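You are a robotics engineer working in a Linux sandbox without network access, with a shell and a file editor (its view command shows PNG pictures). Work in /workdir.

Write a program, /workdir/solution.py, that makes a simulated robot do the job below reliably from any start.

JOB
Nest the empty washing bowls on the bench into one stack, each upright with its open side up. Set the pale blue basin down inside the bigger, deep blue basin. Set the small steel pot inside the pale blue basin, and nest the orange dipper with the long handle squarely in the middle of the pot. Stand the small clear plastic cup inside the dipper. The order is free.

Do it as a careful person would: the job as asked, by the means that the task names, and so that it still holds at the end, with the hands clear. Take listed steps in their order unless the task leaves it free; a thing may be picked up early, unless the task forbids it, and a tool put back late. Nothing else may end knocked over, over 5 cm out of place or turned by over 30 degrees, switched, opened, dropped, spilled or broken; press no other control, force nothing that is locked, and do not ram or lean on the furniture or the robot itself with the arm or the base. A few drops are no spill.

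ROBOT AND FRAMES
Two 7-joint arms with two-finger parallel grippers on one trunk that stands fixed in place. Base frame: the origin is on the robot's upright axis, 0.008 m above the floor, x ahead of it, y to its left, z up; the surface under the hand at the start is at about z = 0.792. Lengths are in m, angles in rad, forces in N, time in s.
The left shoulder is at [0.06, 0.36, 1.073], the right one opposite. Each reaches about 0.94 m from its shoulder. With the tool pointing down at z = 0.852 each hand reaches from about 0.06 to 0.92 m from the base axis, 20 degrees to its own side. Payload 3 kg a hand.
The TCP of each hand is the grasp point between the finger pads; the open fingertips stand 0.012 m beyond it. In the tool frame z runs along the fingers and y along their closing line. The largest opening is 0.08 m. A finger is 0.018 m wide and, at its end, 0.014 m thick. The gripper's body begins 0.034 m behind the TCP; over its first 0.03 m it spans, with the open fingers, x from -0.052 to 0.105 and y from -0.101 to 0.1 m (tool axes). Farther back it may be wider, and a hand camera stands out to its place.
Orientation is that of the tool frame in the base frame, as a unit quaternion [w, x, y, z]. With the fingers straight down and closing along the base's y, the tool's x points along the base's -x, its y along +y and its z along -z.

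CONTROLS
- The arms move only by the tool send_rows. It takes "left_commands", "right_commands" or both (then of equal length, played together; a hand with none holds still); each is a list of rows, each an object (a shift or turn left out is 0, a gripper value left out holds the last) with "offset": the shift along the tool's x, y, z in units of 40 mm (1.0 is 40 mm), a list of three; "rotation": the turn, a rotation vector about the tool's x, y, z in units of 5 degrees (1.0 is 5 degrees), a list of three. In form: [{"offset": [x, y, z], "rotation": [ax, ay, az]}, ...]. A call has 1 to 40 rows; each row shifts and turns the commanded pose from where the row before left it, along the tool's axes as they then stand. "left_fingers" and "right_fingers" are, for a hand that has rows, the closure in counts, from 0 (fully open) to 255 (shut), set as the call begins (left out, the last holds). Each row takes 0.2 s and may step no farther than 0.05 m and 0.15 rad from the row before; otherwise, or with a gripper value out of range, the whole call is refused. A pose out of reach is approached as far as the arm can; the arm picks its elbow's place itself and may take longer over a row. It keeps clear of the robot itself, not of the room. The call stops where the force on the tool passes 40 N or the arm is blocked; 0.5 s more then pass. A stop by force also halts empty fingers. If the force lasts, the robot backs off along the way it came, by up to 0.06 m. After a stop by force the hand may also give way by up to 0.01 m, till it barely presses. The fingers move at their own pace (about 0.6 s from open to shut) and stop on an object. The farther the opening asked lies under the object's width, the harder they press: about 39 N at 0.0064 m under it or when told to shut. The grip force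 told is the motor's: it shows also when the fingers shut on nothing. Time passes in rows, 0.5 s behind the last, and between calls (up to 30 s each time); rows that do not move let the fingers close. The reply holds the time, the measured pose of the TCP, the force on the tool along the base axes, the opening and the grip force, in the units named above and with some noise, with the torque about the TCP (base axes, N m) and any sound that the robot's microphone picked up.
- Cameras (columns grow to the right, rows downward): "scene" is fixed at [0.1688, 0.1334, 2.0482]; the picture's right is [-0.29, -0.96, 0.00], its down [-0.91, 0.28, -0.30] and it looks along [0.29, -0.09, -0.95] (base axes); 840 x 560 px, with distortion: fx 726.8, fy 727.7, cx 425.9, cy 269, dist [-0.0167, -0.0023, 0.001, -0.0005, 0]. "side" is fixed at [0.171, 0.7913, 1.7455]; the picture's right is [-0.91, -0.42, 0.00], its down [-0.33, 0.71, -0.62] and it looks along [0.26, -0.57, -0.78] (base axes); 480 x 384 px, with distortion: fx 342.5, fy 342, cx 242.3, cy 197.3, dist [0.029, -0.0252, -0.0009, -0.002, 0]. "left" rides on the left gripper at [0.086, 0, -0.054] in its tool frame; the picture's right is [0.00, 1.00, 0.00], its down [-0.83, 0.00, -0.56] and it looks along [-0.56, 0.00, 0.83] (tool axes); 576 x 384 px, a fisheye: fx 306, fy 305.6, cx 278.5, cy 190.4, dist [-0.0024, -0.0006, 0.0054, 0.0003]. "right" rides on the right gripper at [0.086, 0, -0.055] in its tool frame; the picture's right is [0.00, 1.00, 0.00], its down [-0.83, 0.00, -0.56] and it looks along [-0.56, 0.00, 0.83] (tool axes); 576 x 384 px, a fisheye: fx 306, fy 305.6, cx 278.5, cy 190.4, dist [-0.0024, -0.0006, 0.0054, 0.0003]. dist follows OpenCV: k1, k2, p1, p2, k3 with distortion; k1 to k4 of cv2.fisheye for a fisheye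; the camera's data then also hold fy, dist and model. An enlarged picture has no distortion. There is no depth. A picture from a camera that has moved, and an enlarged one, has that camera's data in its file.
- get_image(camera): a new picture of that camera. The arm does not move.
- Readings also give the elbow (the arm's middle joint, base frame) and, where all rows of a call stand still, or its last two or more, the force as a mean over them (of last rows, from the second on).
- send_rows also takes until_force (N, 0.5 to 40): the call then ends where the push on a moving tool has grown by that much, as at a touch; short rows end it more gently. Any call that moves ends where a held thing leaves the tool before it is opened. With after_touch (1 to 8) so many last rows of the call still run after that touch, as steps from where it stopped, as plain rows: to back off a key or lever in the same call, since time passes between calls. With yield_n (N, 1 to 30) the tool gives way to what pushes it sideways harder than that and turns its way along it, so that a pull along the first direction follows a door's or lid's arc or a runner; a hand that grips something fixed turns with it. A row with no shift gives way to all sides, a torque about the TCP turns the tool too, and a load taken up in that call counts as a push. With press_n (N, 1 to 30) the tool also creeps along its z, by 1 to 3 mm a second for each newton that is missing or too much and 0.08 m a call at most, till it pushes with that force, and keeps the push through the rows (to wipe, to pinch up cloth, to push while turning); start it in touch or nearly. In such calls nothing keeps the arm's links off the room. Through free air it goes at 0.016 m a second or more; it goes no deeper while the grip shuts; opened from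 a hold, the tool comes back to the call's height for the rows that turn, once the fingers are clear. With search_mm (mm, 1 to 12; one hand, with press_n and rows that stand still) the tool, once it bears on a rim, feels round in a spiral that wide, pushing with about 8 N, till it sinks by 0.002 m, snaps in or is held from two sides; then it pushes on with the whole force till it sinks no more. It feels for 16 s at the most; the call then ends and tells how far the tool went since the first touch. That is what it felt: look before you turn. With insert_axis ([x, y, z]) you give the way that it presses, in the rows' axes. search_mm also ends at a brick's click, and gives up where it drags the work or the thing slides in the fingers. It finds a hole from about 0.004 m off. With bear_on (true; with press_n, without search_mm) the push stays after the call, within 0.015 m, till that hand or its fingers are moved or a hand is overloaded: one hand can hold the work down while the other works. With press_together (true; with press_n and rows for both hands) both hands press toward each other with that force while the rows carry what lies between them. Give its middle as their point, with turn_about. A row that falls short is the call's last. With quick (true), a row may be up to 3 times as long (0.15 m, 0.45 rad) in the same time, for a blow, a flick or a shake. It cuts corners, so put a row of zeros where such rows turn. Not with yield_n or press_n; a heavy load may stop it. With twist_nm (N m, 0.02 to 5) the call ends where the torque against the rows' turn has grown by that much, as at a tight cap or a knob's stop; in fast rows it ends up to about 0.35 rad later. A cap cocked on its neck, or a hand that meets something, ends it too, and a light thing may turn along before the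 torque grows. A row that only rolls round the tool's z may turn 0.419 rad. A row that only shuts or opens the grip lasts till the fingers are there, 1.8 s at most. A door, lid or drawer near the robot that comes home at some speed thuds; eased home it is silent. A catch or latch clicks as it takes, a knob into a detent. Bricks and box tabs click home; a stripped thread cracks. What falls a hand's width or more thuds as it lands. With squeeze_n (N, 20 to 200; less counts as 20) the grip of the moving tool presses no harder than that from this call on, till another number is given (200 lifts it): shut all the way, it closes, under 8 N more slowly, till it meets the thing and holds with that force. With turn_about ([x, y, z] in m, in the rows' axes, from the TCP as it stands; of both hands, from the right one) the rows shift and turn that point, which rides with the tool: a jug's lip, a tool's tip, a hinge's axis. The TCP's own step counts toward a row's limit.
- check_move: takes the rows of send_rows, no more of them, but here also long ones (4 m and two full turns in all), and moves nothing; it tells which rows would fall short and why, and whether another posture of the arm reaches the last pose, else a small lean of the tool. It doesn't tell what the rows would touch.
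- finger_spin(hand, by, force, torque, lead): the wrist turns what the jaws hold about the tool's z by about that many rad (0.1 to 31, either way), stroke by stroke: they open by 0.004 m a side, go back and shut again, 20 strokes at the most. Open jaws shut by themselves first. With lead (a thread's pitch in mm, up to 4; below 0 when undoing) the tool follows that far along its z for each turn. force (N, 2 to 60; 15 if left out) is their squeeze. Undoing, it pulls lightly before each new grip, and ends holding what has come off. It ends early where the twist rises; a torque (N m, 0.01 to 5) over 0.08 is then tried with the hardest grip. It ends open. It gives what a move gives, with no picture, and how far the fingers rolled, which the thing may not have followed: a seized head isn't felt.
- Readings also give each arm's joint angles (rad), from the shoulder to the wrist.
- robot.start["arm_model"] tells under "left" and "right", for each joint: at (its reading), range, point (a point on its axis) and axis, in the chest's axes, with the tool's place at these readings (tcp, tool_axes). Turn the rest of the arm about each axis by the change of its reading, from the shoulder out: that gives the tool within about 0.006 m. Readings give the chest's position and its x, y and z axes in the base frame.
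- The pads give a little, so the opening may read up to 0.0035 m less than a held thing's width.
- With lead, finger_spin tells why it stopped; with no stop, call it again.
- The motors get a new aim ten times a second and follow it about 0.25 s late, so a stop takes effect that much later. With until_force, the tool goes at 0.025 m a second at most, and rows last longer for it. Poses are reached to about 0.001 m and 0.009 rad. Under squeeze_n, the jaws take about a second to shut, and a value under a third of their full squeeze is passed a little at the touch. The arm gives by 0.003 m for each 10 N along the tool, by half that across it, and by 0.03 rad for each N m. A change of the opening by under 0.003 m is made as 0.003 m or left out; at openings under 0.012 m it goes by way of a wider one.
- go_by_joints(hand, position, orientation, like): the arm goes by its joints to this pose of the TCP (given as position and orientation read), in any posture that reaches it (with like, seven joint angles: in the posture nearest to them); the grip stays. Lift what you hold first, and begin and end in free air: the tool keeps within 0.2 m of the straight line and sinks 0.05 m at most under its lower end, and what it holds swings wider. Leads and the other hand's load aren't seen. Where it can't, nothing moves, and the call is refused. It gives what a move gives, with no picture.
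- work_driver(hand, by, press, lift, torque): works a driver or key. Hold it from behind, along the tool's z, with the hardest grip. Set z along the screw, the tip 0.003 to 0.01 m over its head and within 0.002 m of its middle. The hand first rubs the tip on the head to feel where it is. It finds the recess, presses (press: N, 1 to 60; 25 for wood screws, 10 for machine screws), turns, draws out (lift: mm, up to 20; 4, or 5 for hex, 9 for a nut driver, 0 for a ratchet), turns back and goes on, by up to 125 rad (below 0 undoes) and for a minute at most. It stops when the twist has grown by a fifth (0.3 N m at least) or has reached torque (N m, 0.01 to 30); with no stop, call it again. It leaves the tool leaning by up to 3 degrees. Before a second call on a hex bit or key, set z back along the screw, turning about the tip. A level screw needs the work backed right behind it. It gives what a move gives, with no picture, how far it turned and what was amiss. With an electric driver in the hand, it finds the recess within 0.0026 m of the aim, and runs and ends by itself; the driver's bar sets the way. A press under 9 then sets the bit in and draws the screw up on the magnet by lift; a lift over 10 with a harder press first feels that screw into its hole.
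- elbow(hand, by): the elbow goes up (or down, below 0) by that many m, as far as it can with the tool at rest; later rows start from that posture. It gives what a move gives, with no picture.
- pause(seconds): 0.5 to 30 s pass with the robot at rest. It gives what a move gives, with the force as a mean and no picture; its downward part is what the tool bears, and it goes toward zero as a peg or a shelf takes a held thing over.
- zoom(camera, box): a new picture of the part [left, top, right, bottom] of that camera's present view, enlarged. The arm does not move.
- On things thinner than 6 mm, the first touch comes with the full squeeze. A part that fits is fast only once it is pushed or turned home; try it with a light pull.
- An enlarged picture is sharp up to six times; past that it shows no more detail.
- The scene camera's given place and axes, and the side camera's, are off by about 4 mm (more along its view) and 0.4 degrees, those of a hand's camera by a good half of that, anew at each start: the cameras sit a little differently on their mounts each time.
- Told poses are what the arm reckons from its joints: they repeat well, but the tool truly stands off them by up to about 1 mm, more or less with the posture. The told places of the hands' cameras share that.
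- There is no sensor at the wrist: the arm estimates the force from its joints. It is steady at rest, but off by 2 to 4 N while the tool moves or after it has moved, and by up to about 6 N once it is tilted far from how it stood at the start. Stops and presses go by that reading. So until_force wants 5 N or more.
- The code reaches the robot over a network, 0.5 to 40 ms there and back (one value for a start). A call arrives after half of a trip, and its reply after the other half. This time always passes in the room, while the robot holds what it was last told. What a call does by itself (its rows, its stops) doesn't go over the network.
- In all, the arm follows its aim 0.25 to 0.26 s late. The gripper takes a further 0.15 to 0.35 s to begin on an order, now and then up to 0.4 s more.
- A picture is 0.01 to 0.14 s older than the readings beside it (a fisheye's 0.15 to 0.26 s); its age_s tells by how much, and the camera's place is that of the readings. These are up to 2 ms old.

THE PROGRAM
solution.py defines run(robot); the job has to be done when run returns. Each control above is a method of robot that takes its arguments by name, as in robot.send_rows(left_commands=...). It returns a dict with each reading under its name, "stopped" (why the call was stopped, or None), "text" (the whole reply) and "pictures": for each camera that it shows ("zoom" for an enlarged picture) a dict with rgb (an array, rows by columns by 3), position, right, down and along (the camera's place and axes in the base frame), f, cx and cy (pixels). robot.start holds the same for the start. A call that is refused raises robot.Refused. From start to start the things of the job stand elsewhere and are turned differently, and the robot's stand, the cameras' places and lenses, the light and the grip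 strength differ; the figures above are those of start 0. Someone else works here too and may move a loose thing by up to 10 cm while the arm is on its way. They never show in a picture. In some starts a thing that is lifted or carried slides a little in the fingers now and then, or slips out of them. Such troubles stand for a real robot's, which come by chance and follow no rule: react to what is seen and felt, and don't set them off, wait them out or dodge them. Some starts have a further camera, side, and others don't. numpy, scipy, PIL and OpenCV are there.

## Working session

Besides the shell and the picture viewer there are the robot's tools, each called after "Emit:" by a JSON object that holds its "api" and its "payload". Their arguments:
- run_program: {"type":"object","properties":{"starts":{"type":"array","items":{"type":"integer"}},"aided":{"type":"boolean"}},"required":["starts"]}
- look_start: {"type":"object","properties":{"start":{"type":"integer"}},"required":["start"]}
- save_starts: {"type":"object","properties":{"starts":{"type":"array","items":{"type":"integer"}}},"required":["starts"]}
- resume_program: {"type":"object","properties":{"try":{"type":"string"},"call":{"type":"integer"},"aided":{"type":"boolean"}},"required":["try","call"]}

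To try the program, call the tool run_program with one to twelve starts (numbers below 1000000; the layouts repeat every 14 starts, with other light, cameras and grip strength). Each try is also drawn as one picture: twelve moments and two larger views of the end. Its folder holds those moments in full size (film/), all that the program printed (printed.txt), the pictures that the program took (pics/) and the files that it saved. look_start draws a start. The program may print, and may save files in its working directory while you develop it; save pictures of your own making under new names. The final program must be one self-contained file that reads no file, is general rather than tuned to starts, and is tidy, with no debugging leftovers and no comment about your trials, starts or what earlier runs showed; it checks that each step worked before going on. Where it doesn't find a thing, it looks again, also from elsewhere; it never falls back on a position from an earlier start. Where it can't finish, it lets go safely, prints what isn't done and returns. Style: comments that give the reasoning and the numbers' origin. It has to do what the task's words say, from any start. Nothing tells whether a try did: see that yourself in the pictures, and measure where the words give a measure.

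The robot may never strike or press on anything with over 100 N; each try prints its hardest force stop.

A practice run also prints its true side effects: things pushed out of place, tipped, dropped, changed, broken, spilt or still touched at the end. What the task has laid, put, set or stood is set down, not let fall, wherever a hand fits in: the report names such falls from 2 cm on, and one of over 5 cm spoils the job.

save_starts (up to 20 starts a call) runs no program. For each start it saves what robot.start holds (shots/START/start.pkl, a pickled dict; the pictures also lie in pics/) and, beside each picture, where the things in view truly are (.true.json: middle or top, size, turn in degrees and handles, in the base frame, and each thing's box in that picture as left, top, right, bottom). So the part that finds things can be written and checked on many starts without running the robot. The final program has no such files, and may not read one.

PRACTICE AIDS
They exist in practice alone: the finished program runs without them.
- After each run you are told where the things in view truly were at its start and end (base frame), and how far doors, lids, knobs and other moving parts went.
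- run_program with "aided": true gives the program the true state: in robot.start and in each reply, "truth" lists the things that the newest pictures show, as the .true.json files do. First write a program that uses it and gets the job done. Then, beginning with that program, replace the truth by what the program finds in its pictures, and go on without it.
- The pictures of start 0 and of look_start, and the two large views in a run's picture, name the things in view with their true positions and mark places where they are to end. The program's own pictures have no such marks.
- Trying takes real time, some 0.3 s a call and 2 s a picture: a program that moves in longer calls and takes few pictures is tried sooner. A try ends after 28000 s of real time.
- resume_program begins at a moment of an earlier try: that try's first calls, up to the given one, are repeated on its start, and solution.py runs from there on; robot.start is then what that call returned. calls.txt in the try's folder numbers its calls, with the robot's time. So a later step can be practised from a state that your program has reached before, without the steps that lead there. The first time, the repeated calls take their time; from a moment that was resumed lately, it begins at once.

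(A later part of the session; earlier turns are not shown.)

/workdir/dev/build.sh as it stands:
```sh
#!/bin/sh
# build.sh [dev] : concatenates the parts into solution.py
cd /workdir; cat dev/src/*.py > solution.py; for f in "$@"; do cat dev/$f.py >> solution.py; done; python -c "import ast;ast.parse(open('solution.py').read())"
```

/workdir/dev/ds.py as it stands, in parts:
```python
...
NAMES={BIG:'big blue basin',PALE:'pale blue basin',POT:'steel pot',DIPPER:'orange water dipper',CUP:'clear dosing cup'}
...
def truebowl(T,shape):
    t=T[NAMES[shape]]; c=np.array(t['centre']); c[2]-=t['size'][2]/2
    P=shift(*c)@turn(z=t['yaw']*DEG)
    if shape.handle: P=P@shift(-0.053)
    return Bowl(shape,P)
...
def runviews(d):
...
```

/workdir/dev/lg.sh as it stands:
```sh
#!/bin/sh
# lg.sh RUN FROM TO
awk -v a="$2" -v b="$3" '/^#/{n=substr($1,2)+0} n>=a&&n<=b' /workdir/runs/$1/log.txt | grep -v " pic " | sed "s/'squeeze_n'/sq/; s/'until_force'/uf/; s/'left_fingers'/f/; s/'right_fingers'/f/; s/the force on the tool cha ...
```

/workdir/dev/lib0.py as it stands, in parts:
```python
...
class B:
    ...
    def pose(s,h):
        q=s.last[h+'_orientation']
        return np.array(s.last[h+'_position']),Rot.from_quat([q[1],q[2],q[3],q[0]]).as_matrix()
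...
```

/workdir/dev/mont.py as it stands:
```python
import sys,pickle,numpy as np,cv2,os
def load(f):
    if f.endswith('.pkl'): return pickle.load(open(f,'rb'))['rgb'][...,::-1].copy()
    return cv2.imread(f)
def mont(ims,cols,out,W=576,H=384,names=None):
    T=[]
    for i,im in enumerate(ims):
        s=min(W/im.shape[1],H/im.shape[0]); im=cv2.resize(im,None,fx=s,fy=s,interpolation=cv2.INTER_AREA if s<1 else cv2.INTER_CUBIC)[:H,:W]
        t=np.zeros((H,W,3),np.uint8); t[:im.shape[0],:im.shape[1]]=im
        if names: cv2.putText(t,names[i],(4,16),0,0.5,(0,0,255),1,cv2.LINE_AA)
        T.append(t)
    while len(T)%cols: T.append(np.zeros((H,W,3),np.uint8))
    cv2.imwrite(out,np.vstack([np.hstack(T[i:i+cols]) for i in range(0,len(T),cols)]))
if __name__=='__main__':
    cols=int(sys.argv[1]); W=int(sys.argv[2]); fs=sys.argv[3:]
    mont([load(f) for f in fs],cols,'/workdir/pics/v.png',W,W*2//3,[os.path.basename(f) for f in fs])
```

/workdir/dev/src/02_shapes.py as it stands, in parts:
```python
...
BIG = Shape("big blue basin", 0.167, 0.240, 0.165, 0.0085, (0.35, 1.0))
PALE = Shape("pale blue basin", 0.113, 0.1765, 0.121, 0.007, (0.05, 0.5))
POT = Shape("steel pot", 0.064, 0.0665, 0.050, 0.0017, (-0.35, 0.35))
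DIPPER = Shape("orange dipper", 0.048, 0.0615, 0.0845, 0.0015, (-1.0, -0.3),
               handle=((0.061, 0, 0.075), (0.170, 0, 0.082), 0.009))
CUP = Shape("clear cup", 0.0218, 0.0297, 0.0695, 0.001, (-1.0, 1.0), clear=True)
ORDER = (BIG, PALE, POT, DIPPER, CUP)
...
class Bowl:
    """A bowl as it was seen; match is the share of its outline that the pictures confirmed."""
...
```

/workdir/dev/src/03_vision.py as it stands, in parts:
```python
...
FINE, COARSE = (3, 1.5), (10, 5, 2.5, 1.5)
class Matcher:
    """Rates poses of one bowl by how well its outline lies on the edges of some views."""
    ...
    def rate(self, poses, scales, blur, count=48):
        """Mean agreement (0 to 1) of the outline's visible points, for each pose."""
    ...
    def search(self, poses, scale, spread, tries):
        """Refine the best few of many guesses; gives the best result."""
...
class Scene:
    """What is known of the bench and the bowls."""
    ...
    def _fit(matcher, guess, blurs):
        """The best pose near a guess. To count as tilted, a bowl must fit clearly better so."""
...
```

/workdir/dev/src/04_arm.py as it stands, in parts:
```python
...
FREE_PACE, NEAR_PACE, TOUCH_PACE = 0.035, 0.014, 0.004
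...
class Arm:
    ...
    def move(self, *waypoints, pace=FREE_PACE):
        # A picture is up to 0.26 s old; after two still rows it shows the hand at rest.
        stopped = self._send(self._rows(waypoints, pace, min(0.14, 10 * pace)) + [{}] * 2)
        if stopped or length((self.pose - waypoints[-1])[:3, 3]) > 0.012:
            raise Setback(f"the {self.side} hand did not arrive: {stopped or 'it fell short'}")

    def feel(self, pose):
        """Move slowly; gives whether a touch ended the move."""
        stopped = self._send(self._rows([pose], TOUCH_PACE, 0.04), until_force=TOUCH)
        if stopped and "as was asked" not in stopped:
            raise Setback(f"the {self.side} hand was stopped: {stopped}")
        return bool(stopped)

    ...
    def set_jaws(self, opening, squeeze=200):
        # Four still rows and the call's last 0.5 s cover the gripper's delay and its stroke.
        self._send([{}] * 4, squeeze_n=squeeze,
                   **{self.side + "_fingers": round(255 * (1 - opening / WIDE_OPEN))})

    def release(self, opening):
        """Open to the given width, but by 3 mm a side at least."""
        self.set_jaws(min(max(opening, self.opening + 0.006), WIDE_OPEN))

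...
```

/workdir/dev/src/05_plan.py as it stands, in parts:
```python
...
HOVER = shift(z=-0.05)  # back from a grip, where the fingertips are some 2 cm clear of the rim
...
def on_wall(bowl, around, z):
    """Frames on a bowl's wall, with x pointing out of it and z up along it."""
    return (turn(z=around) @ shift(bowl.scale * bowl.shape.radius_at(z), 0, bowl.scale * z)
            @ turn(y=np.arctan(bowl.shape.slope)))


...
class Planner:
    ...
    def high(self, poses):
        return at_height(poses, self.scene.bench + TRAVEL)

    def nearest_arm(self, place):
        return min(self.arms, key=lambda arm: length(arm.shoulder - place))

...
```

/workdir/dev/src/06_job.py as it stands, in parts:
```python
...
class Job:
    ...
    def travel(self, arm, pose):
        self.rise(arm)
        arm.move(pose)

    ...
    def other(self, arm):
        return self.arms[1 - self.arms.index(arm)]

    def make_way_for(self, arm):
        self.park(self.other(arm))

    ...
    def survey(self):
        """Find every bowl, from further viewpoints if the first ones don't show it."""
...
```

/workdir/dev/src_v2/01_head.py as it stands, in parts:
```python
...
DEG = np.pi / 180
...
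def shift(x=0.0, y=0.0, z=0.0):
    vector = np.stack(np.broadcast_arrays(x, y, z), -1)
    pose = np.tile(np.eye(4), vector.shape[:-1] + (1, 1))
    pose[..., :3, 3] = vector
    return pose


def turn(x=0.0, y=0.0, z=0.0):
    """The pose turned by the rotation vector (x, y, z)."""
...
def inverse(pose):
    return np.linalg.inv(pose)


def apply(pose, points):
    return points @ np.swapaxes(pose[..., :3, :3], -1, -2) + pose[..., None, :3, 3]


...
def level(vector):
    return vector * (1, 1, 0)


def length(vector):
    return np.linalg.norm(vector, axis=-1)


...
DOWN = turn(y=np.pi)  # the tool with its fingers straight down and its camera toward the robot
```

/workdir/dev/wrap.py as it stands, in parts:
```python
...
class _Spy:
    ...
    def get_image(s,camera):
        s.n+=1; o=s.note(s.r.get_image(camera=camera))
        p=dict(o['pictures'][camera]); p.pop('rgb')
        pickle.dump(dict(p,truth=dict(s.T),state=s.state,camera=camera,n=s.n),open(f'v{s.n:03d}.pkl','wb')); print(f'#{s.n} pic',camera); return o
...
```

```bash
cd /workdir && ls runs | grep start33; for r in runs/02[3-9]_start33 runs/030_start33; do echo == $r; cat $r/printed.txt | cut -c1-400; done; sh dev/lg.sh 022_start33 20 60
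```

```text
021_start33
022_start33
023_start33
024_start33
025_start33
026_start33
027_start33
028_start33
030_start33
== runs/023_start33
10 [0.4443, -0.1065, 1.119] [-0.7, -0.3, -0.3] 0.0034 [0.965, 0.01, -0.002, 2.021, -0.483, 0.894, -0.377] None [([0.605, -0.107, 1.073], 0)]
13 [0.4502, -0.0023, 1.1174] [-1.7, -2.1, -0.1] 0.0034 [0.892, -0.199, -0.049, 2.26, -0.515, 0.88, -0.33] None [([0.609, 0.02, 1.071], 0)]
15 [0.454, 0.0668, 1.1154] [-1.1, -1.9, 0.1] 0.0034 [0.897, -0.326, -0.143, 2.384, -0.567, 0.897, -0.291] None [([0.61, 0.105, 1.07], 0)]
16 [0.4565, 0.1011, 1.115] [-1.6, -0.6, -0.7] 0.0034 [0.859, -0.387, -0.159, 2.442, -0.593, 0.901, -0.286] None [([0.611, 0.146, 1.071], 1)]
17 [0.4566, 0.1021, 1.1155] [-1.9, -0.8, -1.0] 0.0034 [0.859, -0.389, -0.161, 2.442, -0.593, 0.899, -0.29] None [([0.611, 0.147, 1.072], 1)]
30 [0.4566, 0.1021, 1.1155] [-1.8, -0.7, -1.0] 0.0034 [0.859, -0.389, -0.161, 2.442, -0.593, 0.899, -0.29] None [([0.611, 0.147, 1.072], 1)]
== runs/024_start33
30 [0.4559, 0.1024, 1.1149] [-1.0, 0.7, 1.3] 0.0034 [0.85, -0.393, -0.155, 2.447, -0.59, 0.894, -0.293] None [([0.611, 0.147, 1.071], 0)]
58.0 [0.4519, -0.2095, 1.1198] 0.0034 None
60.8 [0.4705, 0.1018, 1.1142] 0.0034 None
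63.6 [0.4668, -0.2102, 1.1186] 0.0034 None
65.8 [0.4819, 0.0405, 1.1152] 0.0 stopped in row 8 (left hand): the held thing left the tool; the commanded pose is now the measured one
: 0.1
right_joint angles: [0.449, -0.981, -0.941, 2.332, -0.302, 1.477, -1.428]
right_elbow: [-0.1231, -0.522, 1.2889]
left joints allow a turn about the tool's z of: [3.316, -2.443]
chest position: [0.0001, 0.0, 1.073]
chest axes: [[1.0, 0.0001, 0.0], [-0.0001, 1.0, -0.0001], [0.0, 0.0001, 1.0]]
stopped in row 8 (left hand): the held thing left the tool; the commanded pose is now the measured one
== runs/025_start33
0 54.3 [  6.9 124.  112.3] 1 0.0034 28.9 
kept
== runs/026_start33
0 59.2 [135.1 157.9 341.3] 0 0.0 21.5 stopped in row 12 (left hand): the held thing left the tool; the commanded pose is now the
== runs/027_start33
0.024 6 0.035 hit False op 0.0032: [1 [  7. 125.  98.] t0 0.0031] kept
0.024 0 0.035 hit False op 0.0032: [1 [ -8. 126.  99.] t1 0.0031] kept
0.019 6 0.035 hit False op 0.0041: [1 [  7. 118. 121.] t4 0.0042] LOST 4 stopped in row 10 (left hand): the held thing left the tool; the commanded pose is now the
== runs/028_start33
Traceback (most recent call last):
  File "solution.py", line 1363, in run
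    job=Job(robot); job.survey(); job.pick(PALE,(NEST,)); job.put(); c=job.scene.first_seen[PALE].place
                                  ~~~~~~~~^^^^^^^^^^^^^^
  File "solution.py", line 1183, in pick
    arm.move(shift(*self.way_out(self.scene.bowls[shape])) @ arm.pose, pace=NEAR_PACE)
    ~~~~~~~~^^^^^^^^^^^^^^^^^^^^^^^^^^^^^^^^^^^^^^^^^^^^^^^^^^^^^^^^^^^^^^^^^^^^^^^^^^
  File "solution.py", line 740, in move
    raise Setback(f"the {self.side} hand did not arrive: {stopped or 'it fell short'}")
<run_path>.Setback: the left hand did not arrive: stopped in row 5 (left hand): the held thing left the tool; the commanded pose is now the measured one
== runs/030_start33
0.024 6 0.035 hit False op 0.0032: [1 [  6. 125.  99.] t0 0.0031] kept
0.024 3 0.035 hit False op 0.0032: [1 [ -1. 125.  99.] t1 0.0031] kept
0.022 11 0.035 hit False op 0.0032: [1 [ 15. 125. 101.] t1 0.0031] [11 [ 15. 127. 104.] t1 0.003] [13 [ 14. 126. 107.] t1 0.003] [17 [ 15. 124. 111.] t1 0.0032] kept
0.02 0 0.035 hit False op 0.0031: [1 [-13. 126. 102.] t0 0.0031] kept
0.014 0 0.035 hit False op 0.003: [1 [ -9. 117. 121.] t5 0.0043] kept
0.014 6 0.035 hit False op 0.003: [1 [  5. 126. 107.] t1 0.003] kept
#20 t49.3 l n4 {sq: 200, f: 255} [ 0.435 -0.279 0.918] F [-1.2, -1.0, 3.7] op 0.0035 28.6 J [ 1.1 0.6 -0. ]
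#21 t50.8 l n5 [ 0.434 -0.278 0.948] F [-2.2, -0.2, -1.0] op 0.0034 28.9 J [1.1 0.6 0. ]
 look_at_load pale b at [ 0.587 -0.32 0.836] tilt 3.2 s 0.994 m 0.58 | err [ 0.5 -1.8 1. ] truetilt 1 tcp r,z 0.1628 0.1062 (0.3s)
#24 check every row is in reach
#25 t55.5 l n18 [0.457 0.104 1.118] F [-2.5, -0.8, 2.7] op 0.0 21.1 STOP stopped in row 18 (left hand): the force on the tool passed its limit at 114 N (the rea
Looking again: the left hand did not arrive: stopped in row 18 (left hand): the force on the tool passed its limit at 114 N (the readings are from after the sto
 look_at_load SETBACK the pale blue basin is not in the fingers
Looking again: the pale blue basin is not in the fingers
#26 t59.2 l n16 [0.451 0.55 1.192] F [0.2, 0.3, -0.2] op 0.0 21.1 J [ 0.4 -0.3 -0.7]
#27 t61.4 l n4 {sq: 200, f: 0} [0.451 0.55 1.192] F [0.3, 0.3, 0.1] op 0.0798 0.0 J [ 0.4 -0.3 -0.7]
#29 t64.7 l n14 [0.449 0.15 1.193] F [-1.7, -0.1, 0.8] op 0.0798 0.0 J [ 0.6 -0.2 -0.2]
#31 t68.5 l n16 [0.359 0.58 1.158] F [-1.9, 0.6, 1.4] op 0.0798 0.1 J [ 0.6 -1.2 -1. ]
#32 t72.2 r n16 [ 0.45 -0.549 1.194] F [1.6, -1.3, -0.9] op 0.08 0.1 J [ 0.2 -0.3 -0.5]
#34 t75.6 r n14 [ 0.451 -0.15 1.194] F [2.5, -0.9, -0.6] op 0.08 0.1 J [ 0.5 -0.2 -0.1]
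 search big bl at [0.635 0.153 0.809] tilt 0.0 s 1.001 m 0.47 | err [ 0.2 -1.3 0.7] truetilt 0 (0.6s)
 track big bl at [0.616 0.147 0.811] tilt 0.0 s 1.001 m 0.79 | err [-19. -6.5 2.7] truetilt 0 UNSEEN (1.2s)
 track steel at [ 0.391 -0.15 0.806] tilt 0.0 s 0.989 m 0.71 | err [ 0.4 -0.8 -1.7] truetilt 0 (0.6s)
 track orange at [ 0.367 -0.379 0.81 ] tilt 0.0 s 0.993 m 0.72 | err [ 1.5 -1.6 1.6] truetilt 0 (0.7s)
 search clear at [0.559 0.479 0.81 ] tilt 0.0 s 0.989 m 0.51 | err [0.8 0.2 1.6] truetilt 0 (0.5s)
 track clear at [0.56 0.479 0.807] tilt 0.0 s 0.989 m 0.70 | err [ 1.9 0.2 -1. ] truetilt 0 (1.1s)
#36 t82.9 r n16 [ 0.361 -0.581 1.158] F [2.2, 0.4, -0.4] op 0.08 0.1 J [ 0.5 -1.1 -1. ]
#37 go_by_joints [0.323, -0.864, -0.88, 2.344, -0.19, 1.435, -1.543]
#38 t88.3 l n19 [0.574 0.035 1.087] F [-1.0, 0.5, 0.1] op 0.0798 0.0 J [ 1. 0.4 -0.5]
#40 t90.0 l n6 [0.616 0.148 1.09 ] F [-1.7, -0.1, 0.1] op 0.0798 0.1 J [ 0.8 0.3 -0.6]
#42 t91.8 l n6 [0.658 0.26 1.089] F [-1.1, -0.1, 0.7] op 0.0798 0.1 J [ 0.7 0.4 -0.6]
 search big bl at [0.615 0.143 0.814] tilt 8.1 s 1.001 m 0.33 | err [-8.3 -6.3 5.2] truetilt 0 (3.7s)
 search big bl at [0.618 0.221 1.018] tilt 168.3 s 1.001 m 0.33 | err [-9.5 50.2 33.8] truetilt 0 (2.1s)
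 search big bl at [0.615 0.143 0.814] tilt 8.2 s 1.001 m 0.33 | err [-8.4 -6.4 5.4] truetilt 0 (3.0s)
 search big bl at [0.623 0.218 1.02 ] tilt 169.7 s 1.001 m 0.32 | err [-7.1 49.1 35.9] truetilt 0 (2.0s)
 search big bl at [0.615 0.143 0.814] tilt 8.2 s 1.001 m 0.33 | err [-8.4 -6.3 5. ] truetilt 0 (2.8s)
 search big bl at [0.542 0.238 1.086] tilt 137.7 s 1.001 m 0.36 | err [-51.2 41.6 123.5] truetilt 0 (2.3s)
 search_fallen big bl at [0.541 0.233 1.082] tilt 135.7 s 1.001 m 0.36 | err [-52.2 33.7 121.3] truetilt 0 (20.5s)
#44 t114.7 l n9 [0.572 0.036 1.088] F [-0.5, -0.2, 0.5] op 0.0798 0.1 J [ 0.9 0.4 -0.5]
#46 t116.5 l n6 [0.615 0.148 1.089] F [-0.5, -0.3, -0.3] op 0.0798 0.0 J [ 0.8 0.3 -0.6]
#48 t118.2 l n6 [0.658 0.26 1.089] F [-0.2, 0.2, 0.9] op 0.0798 0.1 J [ 0.7 0.4 -0.6]
 search pale b at [0.652 0.171 0.815] tilt 0.3 s 0.994 m 0.73 | err [ 0.7 -0.4 2.1] truetilt 0 (7.1s)
 search pale b at [0.642 0.288 0.93 ] tilt 167.1 s 0.994 m 0.23 | err [ -0.3 105. -11.5] truetilt 0 (1.8s)
 search_fallen pale b at [0.652 0.171 0.815] tilt 0.0 s 0.994 m 0.73 | err [ 0.9 -0.2 2.4] truetilt 0 (10.9s)
 search big bl at [0.636 0.153 0.809] tilt 0.0 s 1.001 m 0.73 | err [ 0.7 -0.7 1.5] truetilt 0 (0.6s)
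 find big bl at [0.636 0.153 0.809] tilt 0.0 s 1.001 m 0.73 | err [ 0.7 -0.7 1.5] truetilt 0 bench 0.8090 (0.6s)
Looking #49 FELL basin tilt 0 r 0.02 up 0.07 m 0.73 err [ 0.9 -0.2 2.4] 
#50 check every row is in reach
 PICK steel pot left az -150 z [ 0.04 0.02 -1. ] x [-0.5 0.87 -0. ] rel [ 0.04 0.02 -1. ]
#51 t134.9 l n4 {sq: 200, f: 159} [0.658 0.26 1.089] F [-0.3, 0.2, 0.9] op 0.0306 0.1 J [ 0.7 0.4 -0.6]
#52 t139.1 l n18 [ 0.332 -0.183 1.088] F [-0.4, -0.5, 1.2] op 0.0306 0.1 J [ 1.3 0.2 -0.2]
 track steel at [ 0.391 -0.149 0.809] tilt 0.0 s 0.989 m 0.78 | err [0.4 0.2 1. ] truetilt 0 (0.2s)
#54 t143.0 l n16 [ 0.333 -0.182 0.894] F [-0.2, -1.1, 2.0] op 0.0306 0.0 J [ 1.3 0.4 -0.2]
 search steel at [ 0.391 -0.149 0.809] tilt 0.0 s 0.989 m 0.41 | err [10.4 62.9 0.8] truetilt 0 (0.3s)
 track steel at [ 0.391 -0.149 0.809] tilt 0.0 s 0.989 m 0.78 | err [10.4 63.2 1. ] truetilt 0 (0.7s)
#56 t144.8 l n3 [ 0.333 -0.183 0.893] F [-0.5, -0.8, 2.3] op 0.0306 0.2 J [ 1.3 0.4 -0.2]
#57 t146.9 l n13 {uf: 6} [ 0.335 -0.183 0.873] F [-0.3, -0.4, 2.6] op 0.0305 0.1 STOP stopped in row 8 (left hand): TOUCH
#58 t148.2 l n4 [ 0.332 -0.182 0.894] F [-0.6, -0.5, 0.4] op 0.0306 0.0 J [ 1.3 0.4 -0.2]
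Looking again: the hand met something on its way to the steel pot
#59 t151.9 l n16 [ 0.332 -0.181 1.089] F [-0.4, -0.6, 1.5] op 0.0306 0.1 J [ 1.3 0.2 -0.2]
#60 t157.2 l n24 [0.451 0.55 1.192] F [0.1, 0.6, 0.2] op 0.0306 0.1 J [ 0.7 -0.4 -0.9]
```

```bash
cd /workdir && for r in runs/021_* runs/022_*; do echo -n "${r##*start}: "; grep -A14 -m1 "PICK pale" $r/log.txt | grep -o "255} .*" | sed 's/.*op //; s/ J.*//' | tr '\n' ' '; grep -A18 -m1 "PICK pale" $r/log.txt | grep -m1 look_at_load | sed 's/.*truetilt//'; done; for r in runs/02[89]_* runs/030_*; do case $r in *33) continue;; esac; echo == $r; cut -c1-200 $r/printed.txt; done
```

```text
32: 0.0029 43.8    2 tcp r,z 0.1626 0.1035 (0.3s)
33: 0.0031 28.8    1 tcp r,z 0.1623 0.1046 (0.3s)
34: 0.003 35.8    5 tcp r,z 0.1662 0.1125 (0.3s)
35: 0.0029 41.1    1 tcp r,z 0.1629 0.1083 (0.4s)
36: 0.0031 39.7    1 tcp r,z 0.1633 0.1075 (0.3s)
37: 0.003 38.9    1 tcp r,z 0.1639 0.1091 (0.3s)
38: 0.0029 33.2    2 tcp r,z 0.1613 0.1035 (0.3s)
39: 0.0035 30.4    1 tcp r,z 0.1637 0.1102 (0.3s)
40: 0.0031 35.1    1 tcp r,z 0.1633 0.1091 (0.3s)
41: 0.0029 39.1    2 tcp r,z 0.1615 0.1029 (0.3s)
42: 0.0031 44.7    3 tcp r,z 0.1635 0.1086 (0.3s)
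43: 0.0036 35.3    2 tcp r,z 0.1640 0.1068 (0.3s)
33: 0.0035 28.6   1 tcp r,z 0.1628 0.1062 (0.3s)
43: 0.0034 35.6   2 tcp r,z 0.1646 0.1098 (0.3s)
44: 0.0031 40.2   2 tcp r,z 0.1627 0.1065 (0.4s)
45: 0.0034 34.8   3 tcp r,z 0.1660 0.1119 (0.3s)
46: 0.0034 30.5   3 tcp r,z 0.1615 0.1043 (0.3s)
47: 0.0031 35.1   1 tcp r,z 0.1629 0.1071 (0.3s)
48: 0.0031 34.3   1 tcp r,z 0.1645 0.1092 (0.4s)
49: 0.0031 43.8   5 tcp r,z 0.1662 0.1142 (0.4s)
50: 0.003 36.2   1 tcp r,z 0.1603 0.1021 (0.3s)
51: 0.003 35.7   1 tcp r,z 0.1648 0.1089 (0.4s)
== runs/028_start38
LOST 5  slide@2 [-8.  1. 32.] n row 7 (right hand): the force on the tool passed its  | LOST 0  n row 8 (right hand): the held thing left the tool; the | LOST 4  n row 9 (right hand): the held thing l
== runs/028_start49
kept | LOST 19  n row 4 (right hand): the held thing left the tool; the | LOST 12  n row 8 (right hand): the held thing left the tool; the | LOST 6  n row 6 (right hand): the held thing left the tool;
== runs/029_start35
LOST 3  n row 8 (r he held thing left the | LOST 6  n row 5 (r he held thing left the | kept slide@17 [-2. -1.  0.] | LOST 2  n row 9 (r he held thing left the | kept | LOST 19  slide@0 [-88.  89.   4
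== runs/029_start42
LOST -2  n row 5 (r he held thing left the | LOST 6  n row 9 (r he held thing left the | LOST 1  n row 6 (r he held thing left the | LOST 4  n row 9 (r he held thing left the | LOST 19  slide@0 [-2. -
== runs/029_start45
kept | kept | kept | kept | kept | kept | 
== runs/029_start47
kept | kept | kept | kept | kept | kept | 
== runs/030_start35
0.024 6 0.035 hit False op 0.0043: [1 [  6. 125. 101.] t4 0.004] kept
0.024 3 0.035 hit False op 0.0032: [1 [ 15. 126. 107.] t0 0.0031] kept
0.022 11 0.035 hit False op 0.0031: [1 [  1. 119. 119.] t3 0.004] [13 [  1. 121. 116.] t3 0.0038] kept
0.02 0 0.035 hit False op 0.0032: [1 [  8. 125. 102.] t1 0.0031] kept
0.014 0 0.035 hit False op 0.0031: [1 [  8. 126. 108.] t1 0.0031] kept
0.014 6 0.035 hit False op 0.0031: [1 [-12. 126. 108.] t2 0.0031] kept
== runs/030_start42
0.024 6 0.035 hit True op 0.0041: [1 [ 10. 125. 102.] t4 0.0037] kept
0.024 3 0.035 hit False op 0.0031: [1 [ 15. 124. 100.] t2 0.0031] kept
0.022 11 0.035 hit False op 0.0037: [1 [-14. 125. 104.] t5 0.0031] kept
0.02 0 0.035 hit False op 0.0031: [1 [  8. 125. 103.] t0 0.0031] kept
0.014 0 0.035 hit False op 0.0031: [1 [  8. 126. 109.] t1 0.0031] kept
0.014 6 0.035 hit False op 0.0041: [1 [ 11. 126. 110.] t2 0.0037] [5 [ 14. 126. 110.] t4 0.0031] kept
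== runs/030_start49
0.024 6 0.035 hit False op 0.0045: [1 [  6. 126. 102.] t1 0.0042] kept
0.024 3 0.035 hit False op 0.0031: [1 [ 19. 125.  99.] t1 0.0031] kept
0.022 11 0.035 hit False op 0.0034: [1 [-16. 125. 102.] t3 0.0031] kept
0.02 0 0.035 hit False op 0.0031: [1 [-10. 118. 120.] t4 0.0039] [19 [-10. 120. 118.] t3 0.0039] kept
0.014 0 0.035 hit False op 0.0031: [1 [ -9. 127. 107.] t2 0.0031] kept
0.014 6 0.035 hit False op 0.0031: [1 [  4. 126. 106.] t1 0.0031] kept
```

```bash
cd /workdir && cat > dev/tcarry.py <<'E'

VARIANTS=[(.021,1),(.021,1),(.021,1),(.021,1),(.014,0),(.014,0),(.014,0),(.014,1),(.014,1)]
def run(robot):
    np.set_printoptions(suppress=True,precision=0)
    job=Job(robot); job.survey(); a=job.planner.nearest_arm(job.scene.bowls[BIG].place); job.make_way_for(a); home=job.scene.bowls[PALE].place
    to=job.scene.bowls[BIG].place-home; sc=job.scene.bowls[PALE].scale
    def truth(): return [t for t in robot.get_image(camera=job.other(a).side)['truth'] if t['name'].startswith('pale')][0]
    rng=np.random.default_rng()
    for depth,seam in VARIANTS:
        az0=180-15*a.outward+rng.uniform(-8,0); hit=''
        for k in range(8):
            t=truth(); c=np.array(t['centre']); b=Bowl(PALE,shift(c[0],c[1],t['foot_top_z'][0]+.001),sc)
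            G=b.pose@on_wall(b,(az0+3.5*k)*DEG,PALE.height-depth)@turn(z=90*DEG*a.outward)@DOWN
            if k==0: a.set_jaws(.044); job.travel(a,job.planner.high(G@HOVER)); a.move(G@HOVER,pace=NEAR_PACE)
            hit+='H'*a.feel(G); a.set_jaws(0)
            if (a.opening>.00335 if seam else a.opening<.00315): break
            a.set_jaws(.044)
        G=shift(*level(home-c))@G; P=shift(z=.21)@G; Q=shift(0,.8*to[1])@P; Q[:3,:3]=(turn(z=.5*np.sign(to[1]))@P)[:3,:3]
        out=f'{depth} {seam} {hit} op {a.opening}:'; last=None; i=-1
        try:
            a.move(shift(z=.03)@a.pose,pace=NEAR_PACE); a.move(P)
            for i in range(16):
                a.move(P if i%2 else Q)
                if i%2==0: continue
                t=truth(); rel=1000*apply(inverse(a.pose),np.array([t['centre']]))[0]
                if last is None or np.abs(rel-last).max()>4: out+=f" [{i} z{rel[2]:.0f} t{t['tilt']} {a.opening}]"; last=rel
        except Setback as e:
            print(out,'LOST',i,str(e)[30:120]); return
        print(out,'kept'); a.move(shift(z=.04)@G,pace=NEAR_PACE); a.feel(shift(z=-.005)@G); a.release(.044); a.move(a.pose@HOVER,pace=NEAR_PACE)
E
sh dev/build.sh tcarry
```

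```text
(no output)
```

Emit:
{"api": "run_program", "payload": {"starts": [33,39,46], "aided": true}}

```text
start 33: the program ran to its end; ended at 861 s after 445 calls; force stops 0; side effects: none; picture: runs/031_start33/film.png
truly, at the start (base frame, m): pale blue basin middle [0.593, -0.322, 0.874], turned -96.0 degrees; big blue basin middle [0.615, 0.148, 0.897], turned -96.0 degrees; steel pot middle [0.391, -0.149, 0.834], turned -96.0 degrees; orange water dipper middle [0.359, -0.43, 0.854], turned -96.0 degrees; clear dosing cup middle [0.558, 0.479, 0.843], turned -52.0 degrees; green spout cap middle [0.799, -0.476, 1.039], turned -106.0 degrees
truly, at the end (base frame, m): pale blue basin middle [0.591, -0.317, 0.874], turned -16.0 degrees; big blue basin middle [0.617, 0.172, 0.897], turned -97.0 degrees; steel pot middle [0.387, -0.147, 0.834], turned -96.0 degrees; orange water dipper middle [0.351, -0.437, 0.854], turned -92.0 degrees; clear dosing cup middle [0.558, 0.479, 0.843], turned -52.0 degrees; sponge middle [0.513, -0.766, 0.824]; washing-up liquid middle [0.799, -0.476, 0.92], turned -106.0 degrees; green spout cap middle [0.799, -0.476, 1.039], turned -106.0 degrees
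0.021 1  op 0.044: [1 z285 t0 0.044] [9 z288 t0 0.044] kept
0.021 1  op 0.0048: [1 z102 t2 0.0034] kept
0.021 1  op 0.0036: [1 z100 t2 0.0031] kept
0.021 1  op 0.0034: [1 z101 t2 0.0031] kept
0.014 0  op 0.0029: [1 z107 t1 0.003] kept
0.014 0  op 0.003: [1 z107 t2 0.003] kept
0.014 0  op 0.0029: [1 z106 t1 0.003] kept
0.014 1  op 0.0443: [1 z297 t0 0.0443] kept
0.014 1  op 0.0034: [1 z109 t4 0.003] kept

start 39: the program ran to its end; ended at 873 s after 462 calls; force stops 0; side effects: none; picture: runs/031_start39/film.png
truly, at the start (base frame, m): pale blue basin middle [0.656, -0.189, 0.864], turned -92.0 degrees; big blue basin middle [0.643, 0.282, 0.887], turned -92.0 degrees; steel pot middle [0.441, -0.031, 0.825], turned -92.0 degrees; orange water dipper middle [0.431, -0.314, 0.845], turned -92.0 degrees; clear dosing cup middle [0.576, 0.646, 0.834], turned -46.0 degrees; green spout cap middle [0.873, -0.327, 1.03], turned -102.0 degrees; washing-up liquid middle [0.873, -0.327, 0.911], turned -102.0 degrees
truly, at the end (base frame, m): pale blue basin middle [0.638, -0.086, 0.864], turned -6.0 degrees; big blue basin middle [0.637, 0.312, 0.887], turned -97.0 degrees; steel pot middle [0.438, -0.03, 0.825], turned -92.0 degrees; orange water dipper middle [0.428, -0.317, 0.845], turned -90.0 degrees; clear dosing cup middle [0.576, 0.646, 0.834], turned -46.0 degrees; sponge middle [0.609, -0.638, 0.815]; green spout cap middle [0.873, -0.327, 1.03], turned -102.0 degrees; washing-up liquid middle [0.873, -0.327, 0.911], turned -102.0 degrees
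0.021 1  op 0.0035: [1 z98 t2 0.003] kept
0.021 1  op 0.0437: [1 z285 t0 0.0437] kept
0.021 1  op 0.0038: [1 z100 t2 0.003] kept
0.021 1  op 0.0035: [1 z99 t1 0.003] kept
0.014 0  op 0.003: [1 z105 t2 0.003] kept
0.014 0  op 0.003: [1 z105 t1 0.003] kept
0.014 0  op 0.003: [1 z105 t2 0.003] kept
0.014 1  op 0.044: [1 z296 t0 0.044] kept
0.014 1  op 0.0432: [1 z292 t0 0.0432] kept

start 46: the program crashed; ended at 656 s after 324 calls; force stops 1, the hardest at 40 N; side effects: pale basin is still touched; picture: runs/031_start46/film.png
truly, at the start (base frame, m): pale blue basin middle [0.597, -0.215, 0.858], turned -94.0 degrees; big blue basin middle [0.597, 0.256, 0.881], turned -94.0 degrees; steel pot middle [0.387, -0.051, 0.818], turned -94.0 degrees; orange water dipper middle [0.368, -0.543, 0.839], turned -136.0 degrees; clear dosing cup middle [0.489, 0.722, 0.828], turned 30.0 degrees; green spout cap middle [0.81, -0.359, 1.024], turned -104.0 degrees; body wash bottle middle [0.862, -0.371, 1.544], turned -94.0 degrees; body wash bottle middle [0.866, -0.284, 1.544], turned -92.0 degrees; cream cleaner middle [0.854, -0.491, 1.562], turned -94.0 degrees
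truly, at the end (base frame, m): pale blue basin middle [0.505, -0.223, 0.858], turned -112.0 degrees; big blue basin middle [0.603, 0.275, 0.881], turned -91.0 degrees; steel pot middle [0.418, -0.03, 0.818], turned -96.0 degrees; orange water dipper middle [0.368, -0.543, 0.839], turned -136.0 degrees; clear dosing cup middle [0.489, 0.722, 0.828], turned 30.0 degrees; green bench drawer middle [0.479, -0.114, 0.661], slid to 0.0 (shut 0.0, open 0.33); sponge middle [0.538, -0.662, 0.809]
truly, parts that move: green bench drawer slides from 0 (shut) to 330 (open) mm: 0 at the start, 0 to 0 on the way, 0 at the end
0.021 1  op 0.004: [1 z99 t2 0.003] kept
0.021 1  op 0.0046: [1 z102 t3 0.004] [7 z104 t5 0.003] kept
0.021 1  op 0.0034: [1 z99 t1 0.003] kept
0.021 1  op 0.0036: [1 z100 t2 0.003] kept
0.014 0  op 0.0029: [1 z105 t1 0.003] kept
0.014 0  op 0.003: [1 z106 t2 0.003] kept
0.014 0  op 0.0029: [1 z114 t15 0.004] kept
Traceback (most recent call last):
  File "solution.py", line 1372, in run
    if k==0: a.set_jaws(.044); job.travel(a,job.planner.high(G@HOVER)); a.move(G@HOVER,pace=NEAR_PACE)
                                                                        ~~~~~~^^^^^^^^^^^^^^^^^^^^^^^^
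  File "solution.py", line 740, in move
    raise Setback(f"the {self.side} hand did not arrive: {stopped or 'it fell short'}")
<run_path>.Setback: the left hand did not arrive: stopped in row 12 (left hand): the force on the tool passed its limit at 40 N (the readings are from after the stop); the commanded pose is now the measured one
```

```bash
cd /workdir && cat > dev/low.sh <<'E'
#!/bin/sh
for r in /workdir/runs/$1_*; do echo -n "${r##*start}: "; grep -A18 -m1 "PICK pale" $r/log.txt | grep -m1 look_at_load | sed 's/.*truetilt//; s/(.*//; s/tcp r,z//' | tr '\n' ' '; grep -A2 -m1 "'squeeze_n': 20, '[a-z]*_fingers': 255" $r/log.txt | tail -2 | sed 's/.* F /F /; s/ J.*//' | cut -c1-70| tr '\n' ' '; echo; done
E
sh dev/low.sh 021; sh dev/low.sh 022
```

```text
32:  2  0.1626 0.1035  F [0.7, 0.3, 9.5] op 0.0348 23.0   F [1.2, -0.4, 1.0] op 0.0437 0.0   
33:  1  0.1623 0.1046  F [-2.3, 1.7, 8.7] op 0.0358 19.3   F [-1.2, -0.2, -0.7] op 0.0438 0.1   
34:  5  0.1662 0.1125  F [1.6, -0.2, 7.8] op 0.0294 22.1   F [-1.7, 1.4, 0.1] op 0.0435 0.1   
35:  1  0.1629 0.1083  F [-0.6, 1.6, 8.3] op 0.0326 23.0   F [1.0, -0.1, -0.8] op 0.0436 0.0   
36:  1  0.1633 0.1075  F [1.1, -0.1, 7.9] op 0.0332 22.7   F [-1.1, -2.6, 0.1] op 0.0442 0.0   
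37:  1  0.1639 0.1091  F [0.3, 1.0, 7.9] op 0.0333 21.9   F [1.4, -0.2, -1.0] op 0.0442 0.1   
38:  2  0.1613 0.1035  F [3.4, -0.7, 10.1] op 0.0357 21.4   F [1.9, -1.2, 0.2] op 0.0441 1.4   
39:  1  0.1637 0.1102  F [0.1, 2.9, 8.2] op 0.0332 20.4   F [1.6, 0.5, -2.3] op 0.044 0.1   
40:  1  0.1633 0.1091  F [-0.5, 0.9, 6.9] op 0.0331 22.5   F [-1.0, -0.5, -2.9] op 0.0443 0.1   
41:  2  0.1615 0.1029  F [0.6, 3.4, 9.2] op 0.0341 22.2   F [-1.1, 0.4, -0.3] op 0.0442 0.0   
42:  3  0.1635 0.1086  F [-2.0, -1.1, 9.3] op 0.0343 22.7   F [-0.8, -0.6, -1.4] op 0.0442 0.0   
43:  2  0.1640 0.1068  F [-2.8, -1.7, 8.9] op 0.033 21.7   F [-2.8, -1.4, -0.7] op 0.044 0.1   
33:  1  0.1628 0.1062  F [-1.3, 0.5, 0.9] op 0.0598 18.5  #181 pic left 
43:  2  0.1646 0.1098  F [-4.7, -0.8, 11.6] op 0.0325 21.2  F [-3.4, -2.7, -1.1] op 0.0435 0.1  
44:  2  0.1627 0.1065  F [-0.1, -1.7, 8.5] op 0.0339 22.8  F [0.4, 0.3, -2.0] op 0.044 0.0  
45:  3  0.1660 0.1119  F [1.0, 2.8, 6.5] op 0.0325 21.3  F [-1.0, 0.1, -1.4] op 0.0434 0.0  
46:  3  0.1615 0.1043  F [0.2, -0.5, 9.5] op 0.0348 19.6  F [-0.8, 0.4, 0.5] op 0.0437 0.0  
47:  1  0.1629 0.1071  F [2.7, 0.8, 7.9] op 0.0335 21.9  F [-0.3, 1.9, -0.6] op 0.0434 0.0  
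48:  1  0.1645 0.1092  F [-1.8, -0.8, 9.1] op 0.0355 21.0  F [-1.2, 0.5, -1.2] op 0.0439 1.2  
49:  5  0.1662 0.1142  F [-0.2, -0.7, 8.3] op 0.0294 23.0  F [-0.2, -0.3, -0.4] op 0.0434 0.1  
50:  1  0.1603 0.1021  F [-0.9, -1.7, 11.1] op 0.0355 22.1  F [0.6, -0.9, 1.3] op 0.0435 0.0  
51:  1  0.1648 0.1089  F [-0.7, -0.6, 10.3] op 0.0342 22.6  F [-0.4, 0.8, 1.1] op 0.0441 0.1  
```

```bash
cd /workdir && cat dev/ds.py; ls runs/022_start33 | head -8; ls runs/022_start33/pics | head -5; python - <<'E'
import pickle,numpy as np
s=pickle.load(open('shots/0/start.pkl','rb'))
print(s['arm_model']['left']['range'],s['arm_model']['right']['range'])
E
grep -h "go_by" runs/022_*/log.txt | head -30; cat dev/tpark.py
```

```text
import glob,pickle,time,sys,os
import numpy as np,cv2
exec(''.join(open(f).read() for f in sorted(glob.glob('/workdir/dev/src/*.py'))))
from mont import mont
def tilt_of(pose): return np.arccos(np.clip(pose[2, 2], -1, 1))
NAMES={BIG:'big blue basin',PALE:'pale blue basin',POT:'steel pot',DIPPER:'orange water dipper',CUP:'clear dosing cup'}
def tool_of(st,h):
    q=st[h+'_orientation']; T=shift(*st[h+'_position']); T[:3,:3]=Rotation.from_quat([*q[1:],q[0]]).as_matrix(); return T
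def loadview(f,mount=None):
    p=pickle.load(open(f,'rb')); st=p['state']
    h=min(('left','right'),key=lambda h:np.linalg.norm(np.array(st[h+'_position'])-p['position']))
    v=View(p,tool_of(st,h),st[h+'_opening'],mount[h] if mount else (0,0,0)); v.hand=h; v.truth=p.get('truth'); v.tool=tool_of(st,h); return v
def truebowl(T,shape):
    t=T[NAMES[shape]]; c=np.array(t['centre']); c[2]-=t['size'][2]/2
    P=shift(*c)@turn(z=t['yaw']*DEG)
    if shape.handle: P=P@shift(-0.053)
    return Bowl(shape,P)
def overlay(v,bowls,s=2,mask=True):
    im=v.picture['rgb'][...,::-1].copy()
    if mask: im[~v.open_view]//=2
    im=cv2.resize(im,None,fx=s,fy=s,interpolation=cv2.INTER_CUBIC)
    for b in bowls:
        P,_,vis=outline(b.shape,b.local(v.eye[None]),48)
        W=apply(b.pose,P[0]*b.scale)[vis[0]]
        for u in np.stack(v.pixels(W),-1):
            if np.all(np.abs(u)<5000): cv2.circle(im,tuple(np.round((u+.5)*s-.5).astype(int).tolist()),2,(0,0,255),-1)
    return im

def startviews(d):
    import json,re
    out={}
    for h in('left','right'):
        p=json.load(open(f'{d}/pics/000_{h}.json')); p['rgb']=cv2.imread(f'{d}/pics/000_{h}.png')[...,::-1]
        out[h]=p
    return out

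def centre_of(b,T):
    t=T[NAMES[b.shape]]; return apply(b.pose,np.array([[0.053 if b.shape.handle else 0,0,t['size'][2]/2]]))[0]
def cerr(b,T):
    t=T[NAMES[b.shape]]
    return f"{b.shape.name[:6]} err {np.round((centre_of(b,T)-t['centre'])*1000,1)} tilt {tilt_of(b.pose)/DEG:.1f}/{t['tilt']} s {b.scale:.3f} m {b.match:.2f}"

def runviews(d):
    if not os.path.isdir(d): d='/workdir/runs/'+d
    pn=[f for f in sorted(glob.glob(d+'/pics/*.png')) if not os.path.basename(f).startswith('000')]
    P=[]
    for f,g in zip(sorted(glob.glob(d+'/v*.pkl')),pn):
        p=pickle.load(open(f,'rb')); p['rgb']=np.ascontiguousarray(cv2.imread(g)[...,::-1]); P.append(p)
    def mk(p,m=(0,0,0)):
        h=p['camera']; v=View(p,tool_of(p['state'],h),p['state'][h+'_opening'],m); v.truth=p['truth']; v.hand=h; return v
    M={h:mount_error([mk(p) for p in [p for p in P if p['camera']==h][:2]]) for h in('left','right')}
    class D(dict):
        def __missing__(s,n): s[n]=mk([p for p in P if p['n']==n][0],M[[p for p in P if p['n']==n][0]['camera']]); return s[n]
    out=D(); out.ns=[p['n'] for p in P]; out.M=M
    return out

class FakeRobot:
    class Refused(Exception): pass
    def __init__(s): s.start=pickle.load(open('/workdir/shots/0/start.pkl','rb'))
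    def check_move(s,**k): return {'text':'ok'}
def fakejob(bowls,bench):
    j=Job(FakeRobot()); j.scene.bench=bench; j.scene.bowls={b.shape:b for b in bowls}; j.scene.first_seen=dict(j.scene.bowls); j.make_way_for=lambda a:None; return j
calls.txt
film
film.png
log.txt
pics
printed.txt
solution.py
v003.pkl
000_left.json
000_left.png
000_right.json
000_right.png
000_scene.json
[[-2.86234, 2.86234], [-1.72788, 1.72788], [-2.86234, 2.86234], [0.10472, 3.03687], [-2.86234, 2.86234], [-0.57596, 3.12414], [-3.64774, 2.07694]] [[-2.86234, 2.86234], [-1.72788, 1.72788], [-2.86234, 2.86234], [0.10472, 3.03687], [-2.86234, 2.86234], [-0.57596, 3.12414], [-3.64774, 2.07694]]
#37 go_by_joints [0.323, -0.864, -0.88, 2.344, -0.19, 1.435, -1.543]
#66 go_by_joints [0.475, -1.018, -0.946, 2.33, -0.335, 1.491, -1.396]
#103 go_by_joints [0.316, -0.869, -0.869, 2.339, -0.19, 1.449, -1.534]
#130 go_by_joints [0.473, -1.023, -0.946, 2.33, -0.335, 1.489, -1.396]
#196 go_by_joints [0.468, -1.025, -0.946, 2.337, -0.332, 1.484, -1.396]
#95 go_by_joints [0.3, -0.838, -0.874, 2.349, -0.169, 1.428, -1.573]
#94 go_by_joints [0.229, -0.799, -0.84, 2.372, -0.126, 1.405, -1.62]
#117 go_by_joints [0.215, -0.787, -0.833, 2.389, -0.124, 1.384, -1.634]
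#134 go_by_joints [0.412, -0.969, -0.922, 2.344, -0.279, 1.468, -1.449]
#117 go_by_joints [0.269, -0.831, -0.852, 2.354, -0.154, 1.424, -1.58]
#59 go_by_joints [0.398, -0.965, -0.923, 2.361, -0.281, 1.452, -1.457]
#71 go_by_joints [0.131, -0.73, -0.766, 2.363, -0.054, 1.408, -1.681]
#128 go_by_joints [0.14, -0.726, -0.773, 2.361, -0.049, 1.407, -1.688]
#155 go_by_joints [0.415, -0.962, -0.932, 2.351, -0.284, 1.456, -1.454]
#227 go_by_joints [0.131, -0.731, -0.77, 2.368, -0.052, 1.403, -1.688]
#253 go_by_joints [0.401, -0.958, -0.92, 2.356, -0.281, 1.454, -1.454]
#94 go_by_joints [0.126, -0.717, -0.768, 2.365, -0.042, 1.398, -1.703]
#117 go_by_joints [0.264, -0.82, -0.86, 2.367, -0.147, 1.41, -1.593]

def run(robot):
    np.set_printoptions(suppress=True,precision=2)
    job=Job(robot); a,b=job.arms
    job.park(b)
    last={}
    r0=Arm._read
    def rd(self,reply): r0(self,reply); last['j']=np.array(reply['left_joint angles']); last['e']=np.array(reply['left_elbow'])
    Arm._read=rd
    for x,y,yaw,pitch in((.36,.58,70,25),(.42,.58,70,25),(.46,.58,75,25),(.40,.66,70,25),(.45,.66,75,25)):
        a.move(shift(.5,.36,1.15)@DOWN)
        a._read(robot.go_by_joints(hand='left',position=[.5,.36,1.15],orientation=[0,0,1,0],like=[0,-0.2,0,1.8,0,1.5,0]))
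        print('---',x,y,yaw,pitch,'reset',last['j'][:3])
        P=shift(x,y,1.15)@turn(z=-yaw*DEG)@DOWN@turn(y=-pitch*DEG)
        for W in(shift(.7,.2,1.08)@turn(z=-1.2)@DOWN,shift(.45,-.2,1.08)@DOWN,shift(.7,.2,1.08)@turn(z=-1.2)@DOWN):
            a.move(P); s=f"park {last['j'][:3]} e {last['e']}"
            a.move(W); print(s,'work',last['j'][:3])
```

```bash
cd /workdir/dev && cat > t17.py <<'E'
from ds import *
import re
# rate of the close view alone, at the pose that the joint fit gave
SH={'pale':PALE,'steel':POT,'orange':DIPPER,'clear':CUP,'big':BIG}
res={s:[] for s in ORDER}
for d in sorted(glob.glob('/workdir/runs/02[12]_*')):
    V=runviews(d); L=open(d+'/log.txt').read().split('\n')
    for i,l in enumerate(L):
        if 'PICK' not in l: continue
        sh=SH[l.split()[1]]; pics=[]
        for m in L[i+1:]:
            if m.startswith('Looking') or 'until_force' in m: break
            if ' pic ' in m: pics.append(int(m.split()[0][1:]))
        if len(pics)!=2: continue
        v0,v=V[pics[0]],V[pics[1]]
        if v.truth[NAMES[sh]]['tilt']>3: continue
        sc=float(re.search(r' s ([\d.]+)',[m for m in L[i:] if 'track' in m][0])[1])
        b0=replace(truebowl(v0.truth,sh),scale=sc,match=.7); b1=truebowl(v.truth,sh)
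        oth=[truebowl(v.truth,s) for s in ORDER if s is not sh and NAMES[s] in v.truth]
        M=Matcher(sh,[v],oth); r=M.rate(b0.pose[None],sc,3)[0]; f=Scene._fit(M,b0,FINE)
        mv=length(b0.place-b1.place)
        res[sh].append(f"{f.match:.2f}/{length(level(f.place-b1.place))*1000:.0f}"+(f"(MOVED {mv*1000:.0f})" if mv>.003 else ''))
for s in ORDER[1:]: print(s.name,*sorted(res[s]))
E
python t17.py
```

```text
pale blue basin 0.56/2 0.57/2 0.58/11 0.59/6 0.60/10 0.60/2 0.60/6 0.62/1 0.62/7 0.63/2 0.63/2 0.63/3 0.64/1 0.64/2 0.66/1 0.67/2 0.67/2 0.69/2 0.71/1 0.71/1 0.71/11 0.73/1
steel pot 0.03/94(MOVED 88) 0.08/64(MOVED 64) 0.64/2 0.66/2 0.66/2(MOVED 54) 0.67/1 0.67/2 0.67/2 0.68/1 0.68/2 0.68/2 0.69/0 0.69/2 0.69/2 0.69/3 0.70/1 0.70/1 0.70/2 0.70/2 0.71/1 0.71/1 0.71/1 0.71/1 0.71/2 0.71/2 0.71/2 0.72/1 0.72/1 0.72/4
orange dipper 0.15/68(MOVED 79) 0.63/2 0.64/0 0.65/1 0.65/1 0.66/1 0.67/2 0.67/2 0.68/2 0.68/2 0.68/2 0.69/1 0.69/1 0.69/2 0.71/2 0.75/0 0.75/0 0.75/1 0.75/1 0.76/1 0.76/1 0.76/1 0.76/1 0.76/3 0.78/1 0.78/3 0.79/1 0.79/1 0.80/2
clear cup 0.12/45(MOVED 57) 0.13/80(MOVED 99) 0.14/69(MOVED 65) 0.71/0 0.73/1 0.73/1 0.73/1 0.74/1 0.75/0 0.75/0 0.75/1 0.75/1 0.75/1 0.75/1 0.75/1 0.75/2 0.75/2 0.75/2 0.76/0 0.76/1 0.76/1 0.77/1 0.77/1 0.77/2 0.77/2
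```

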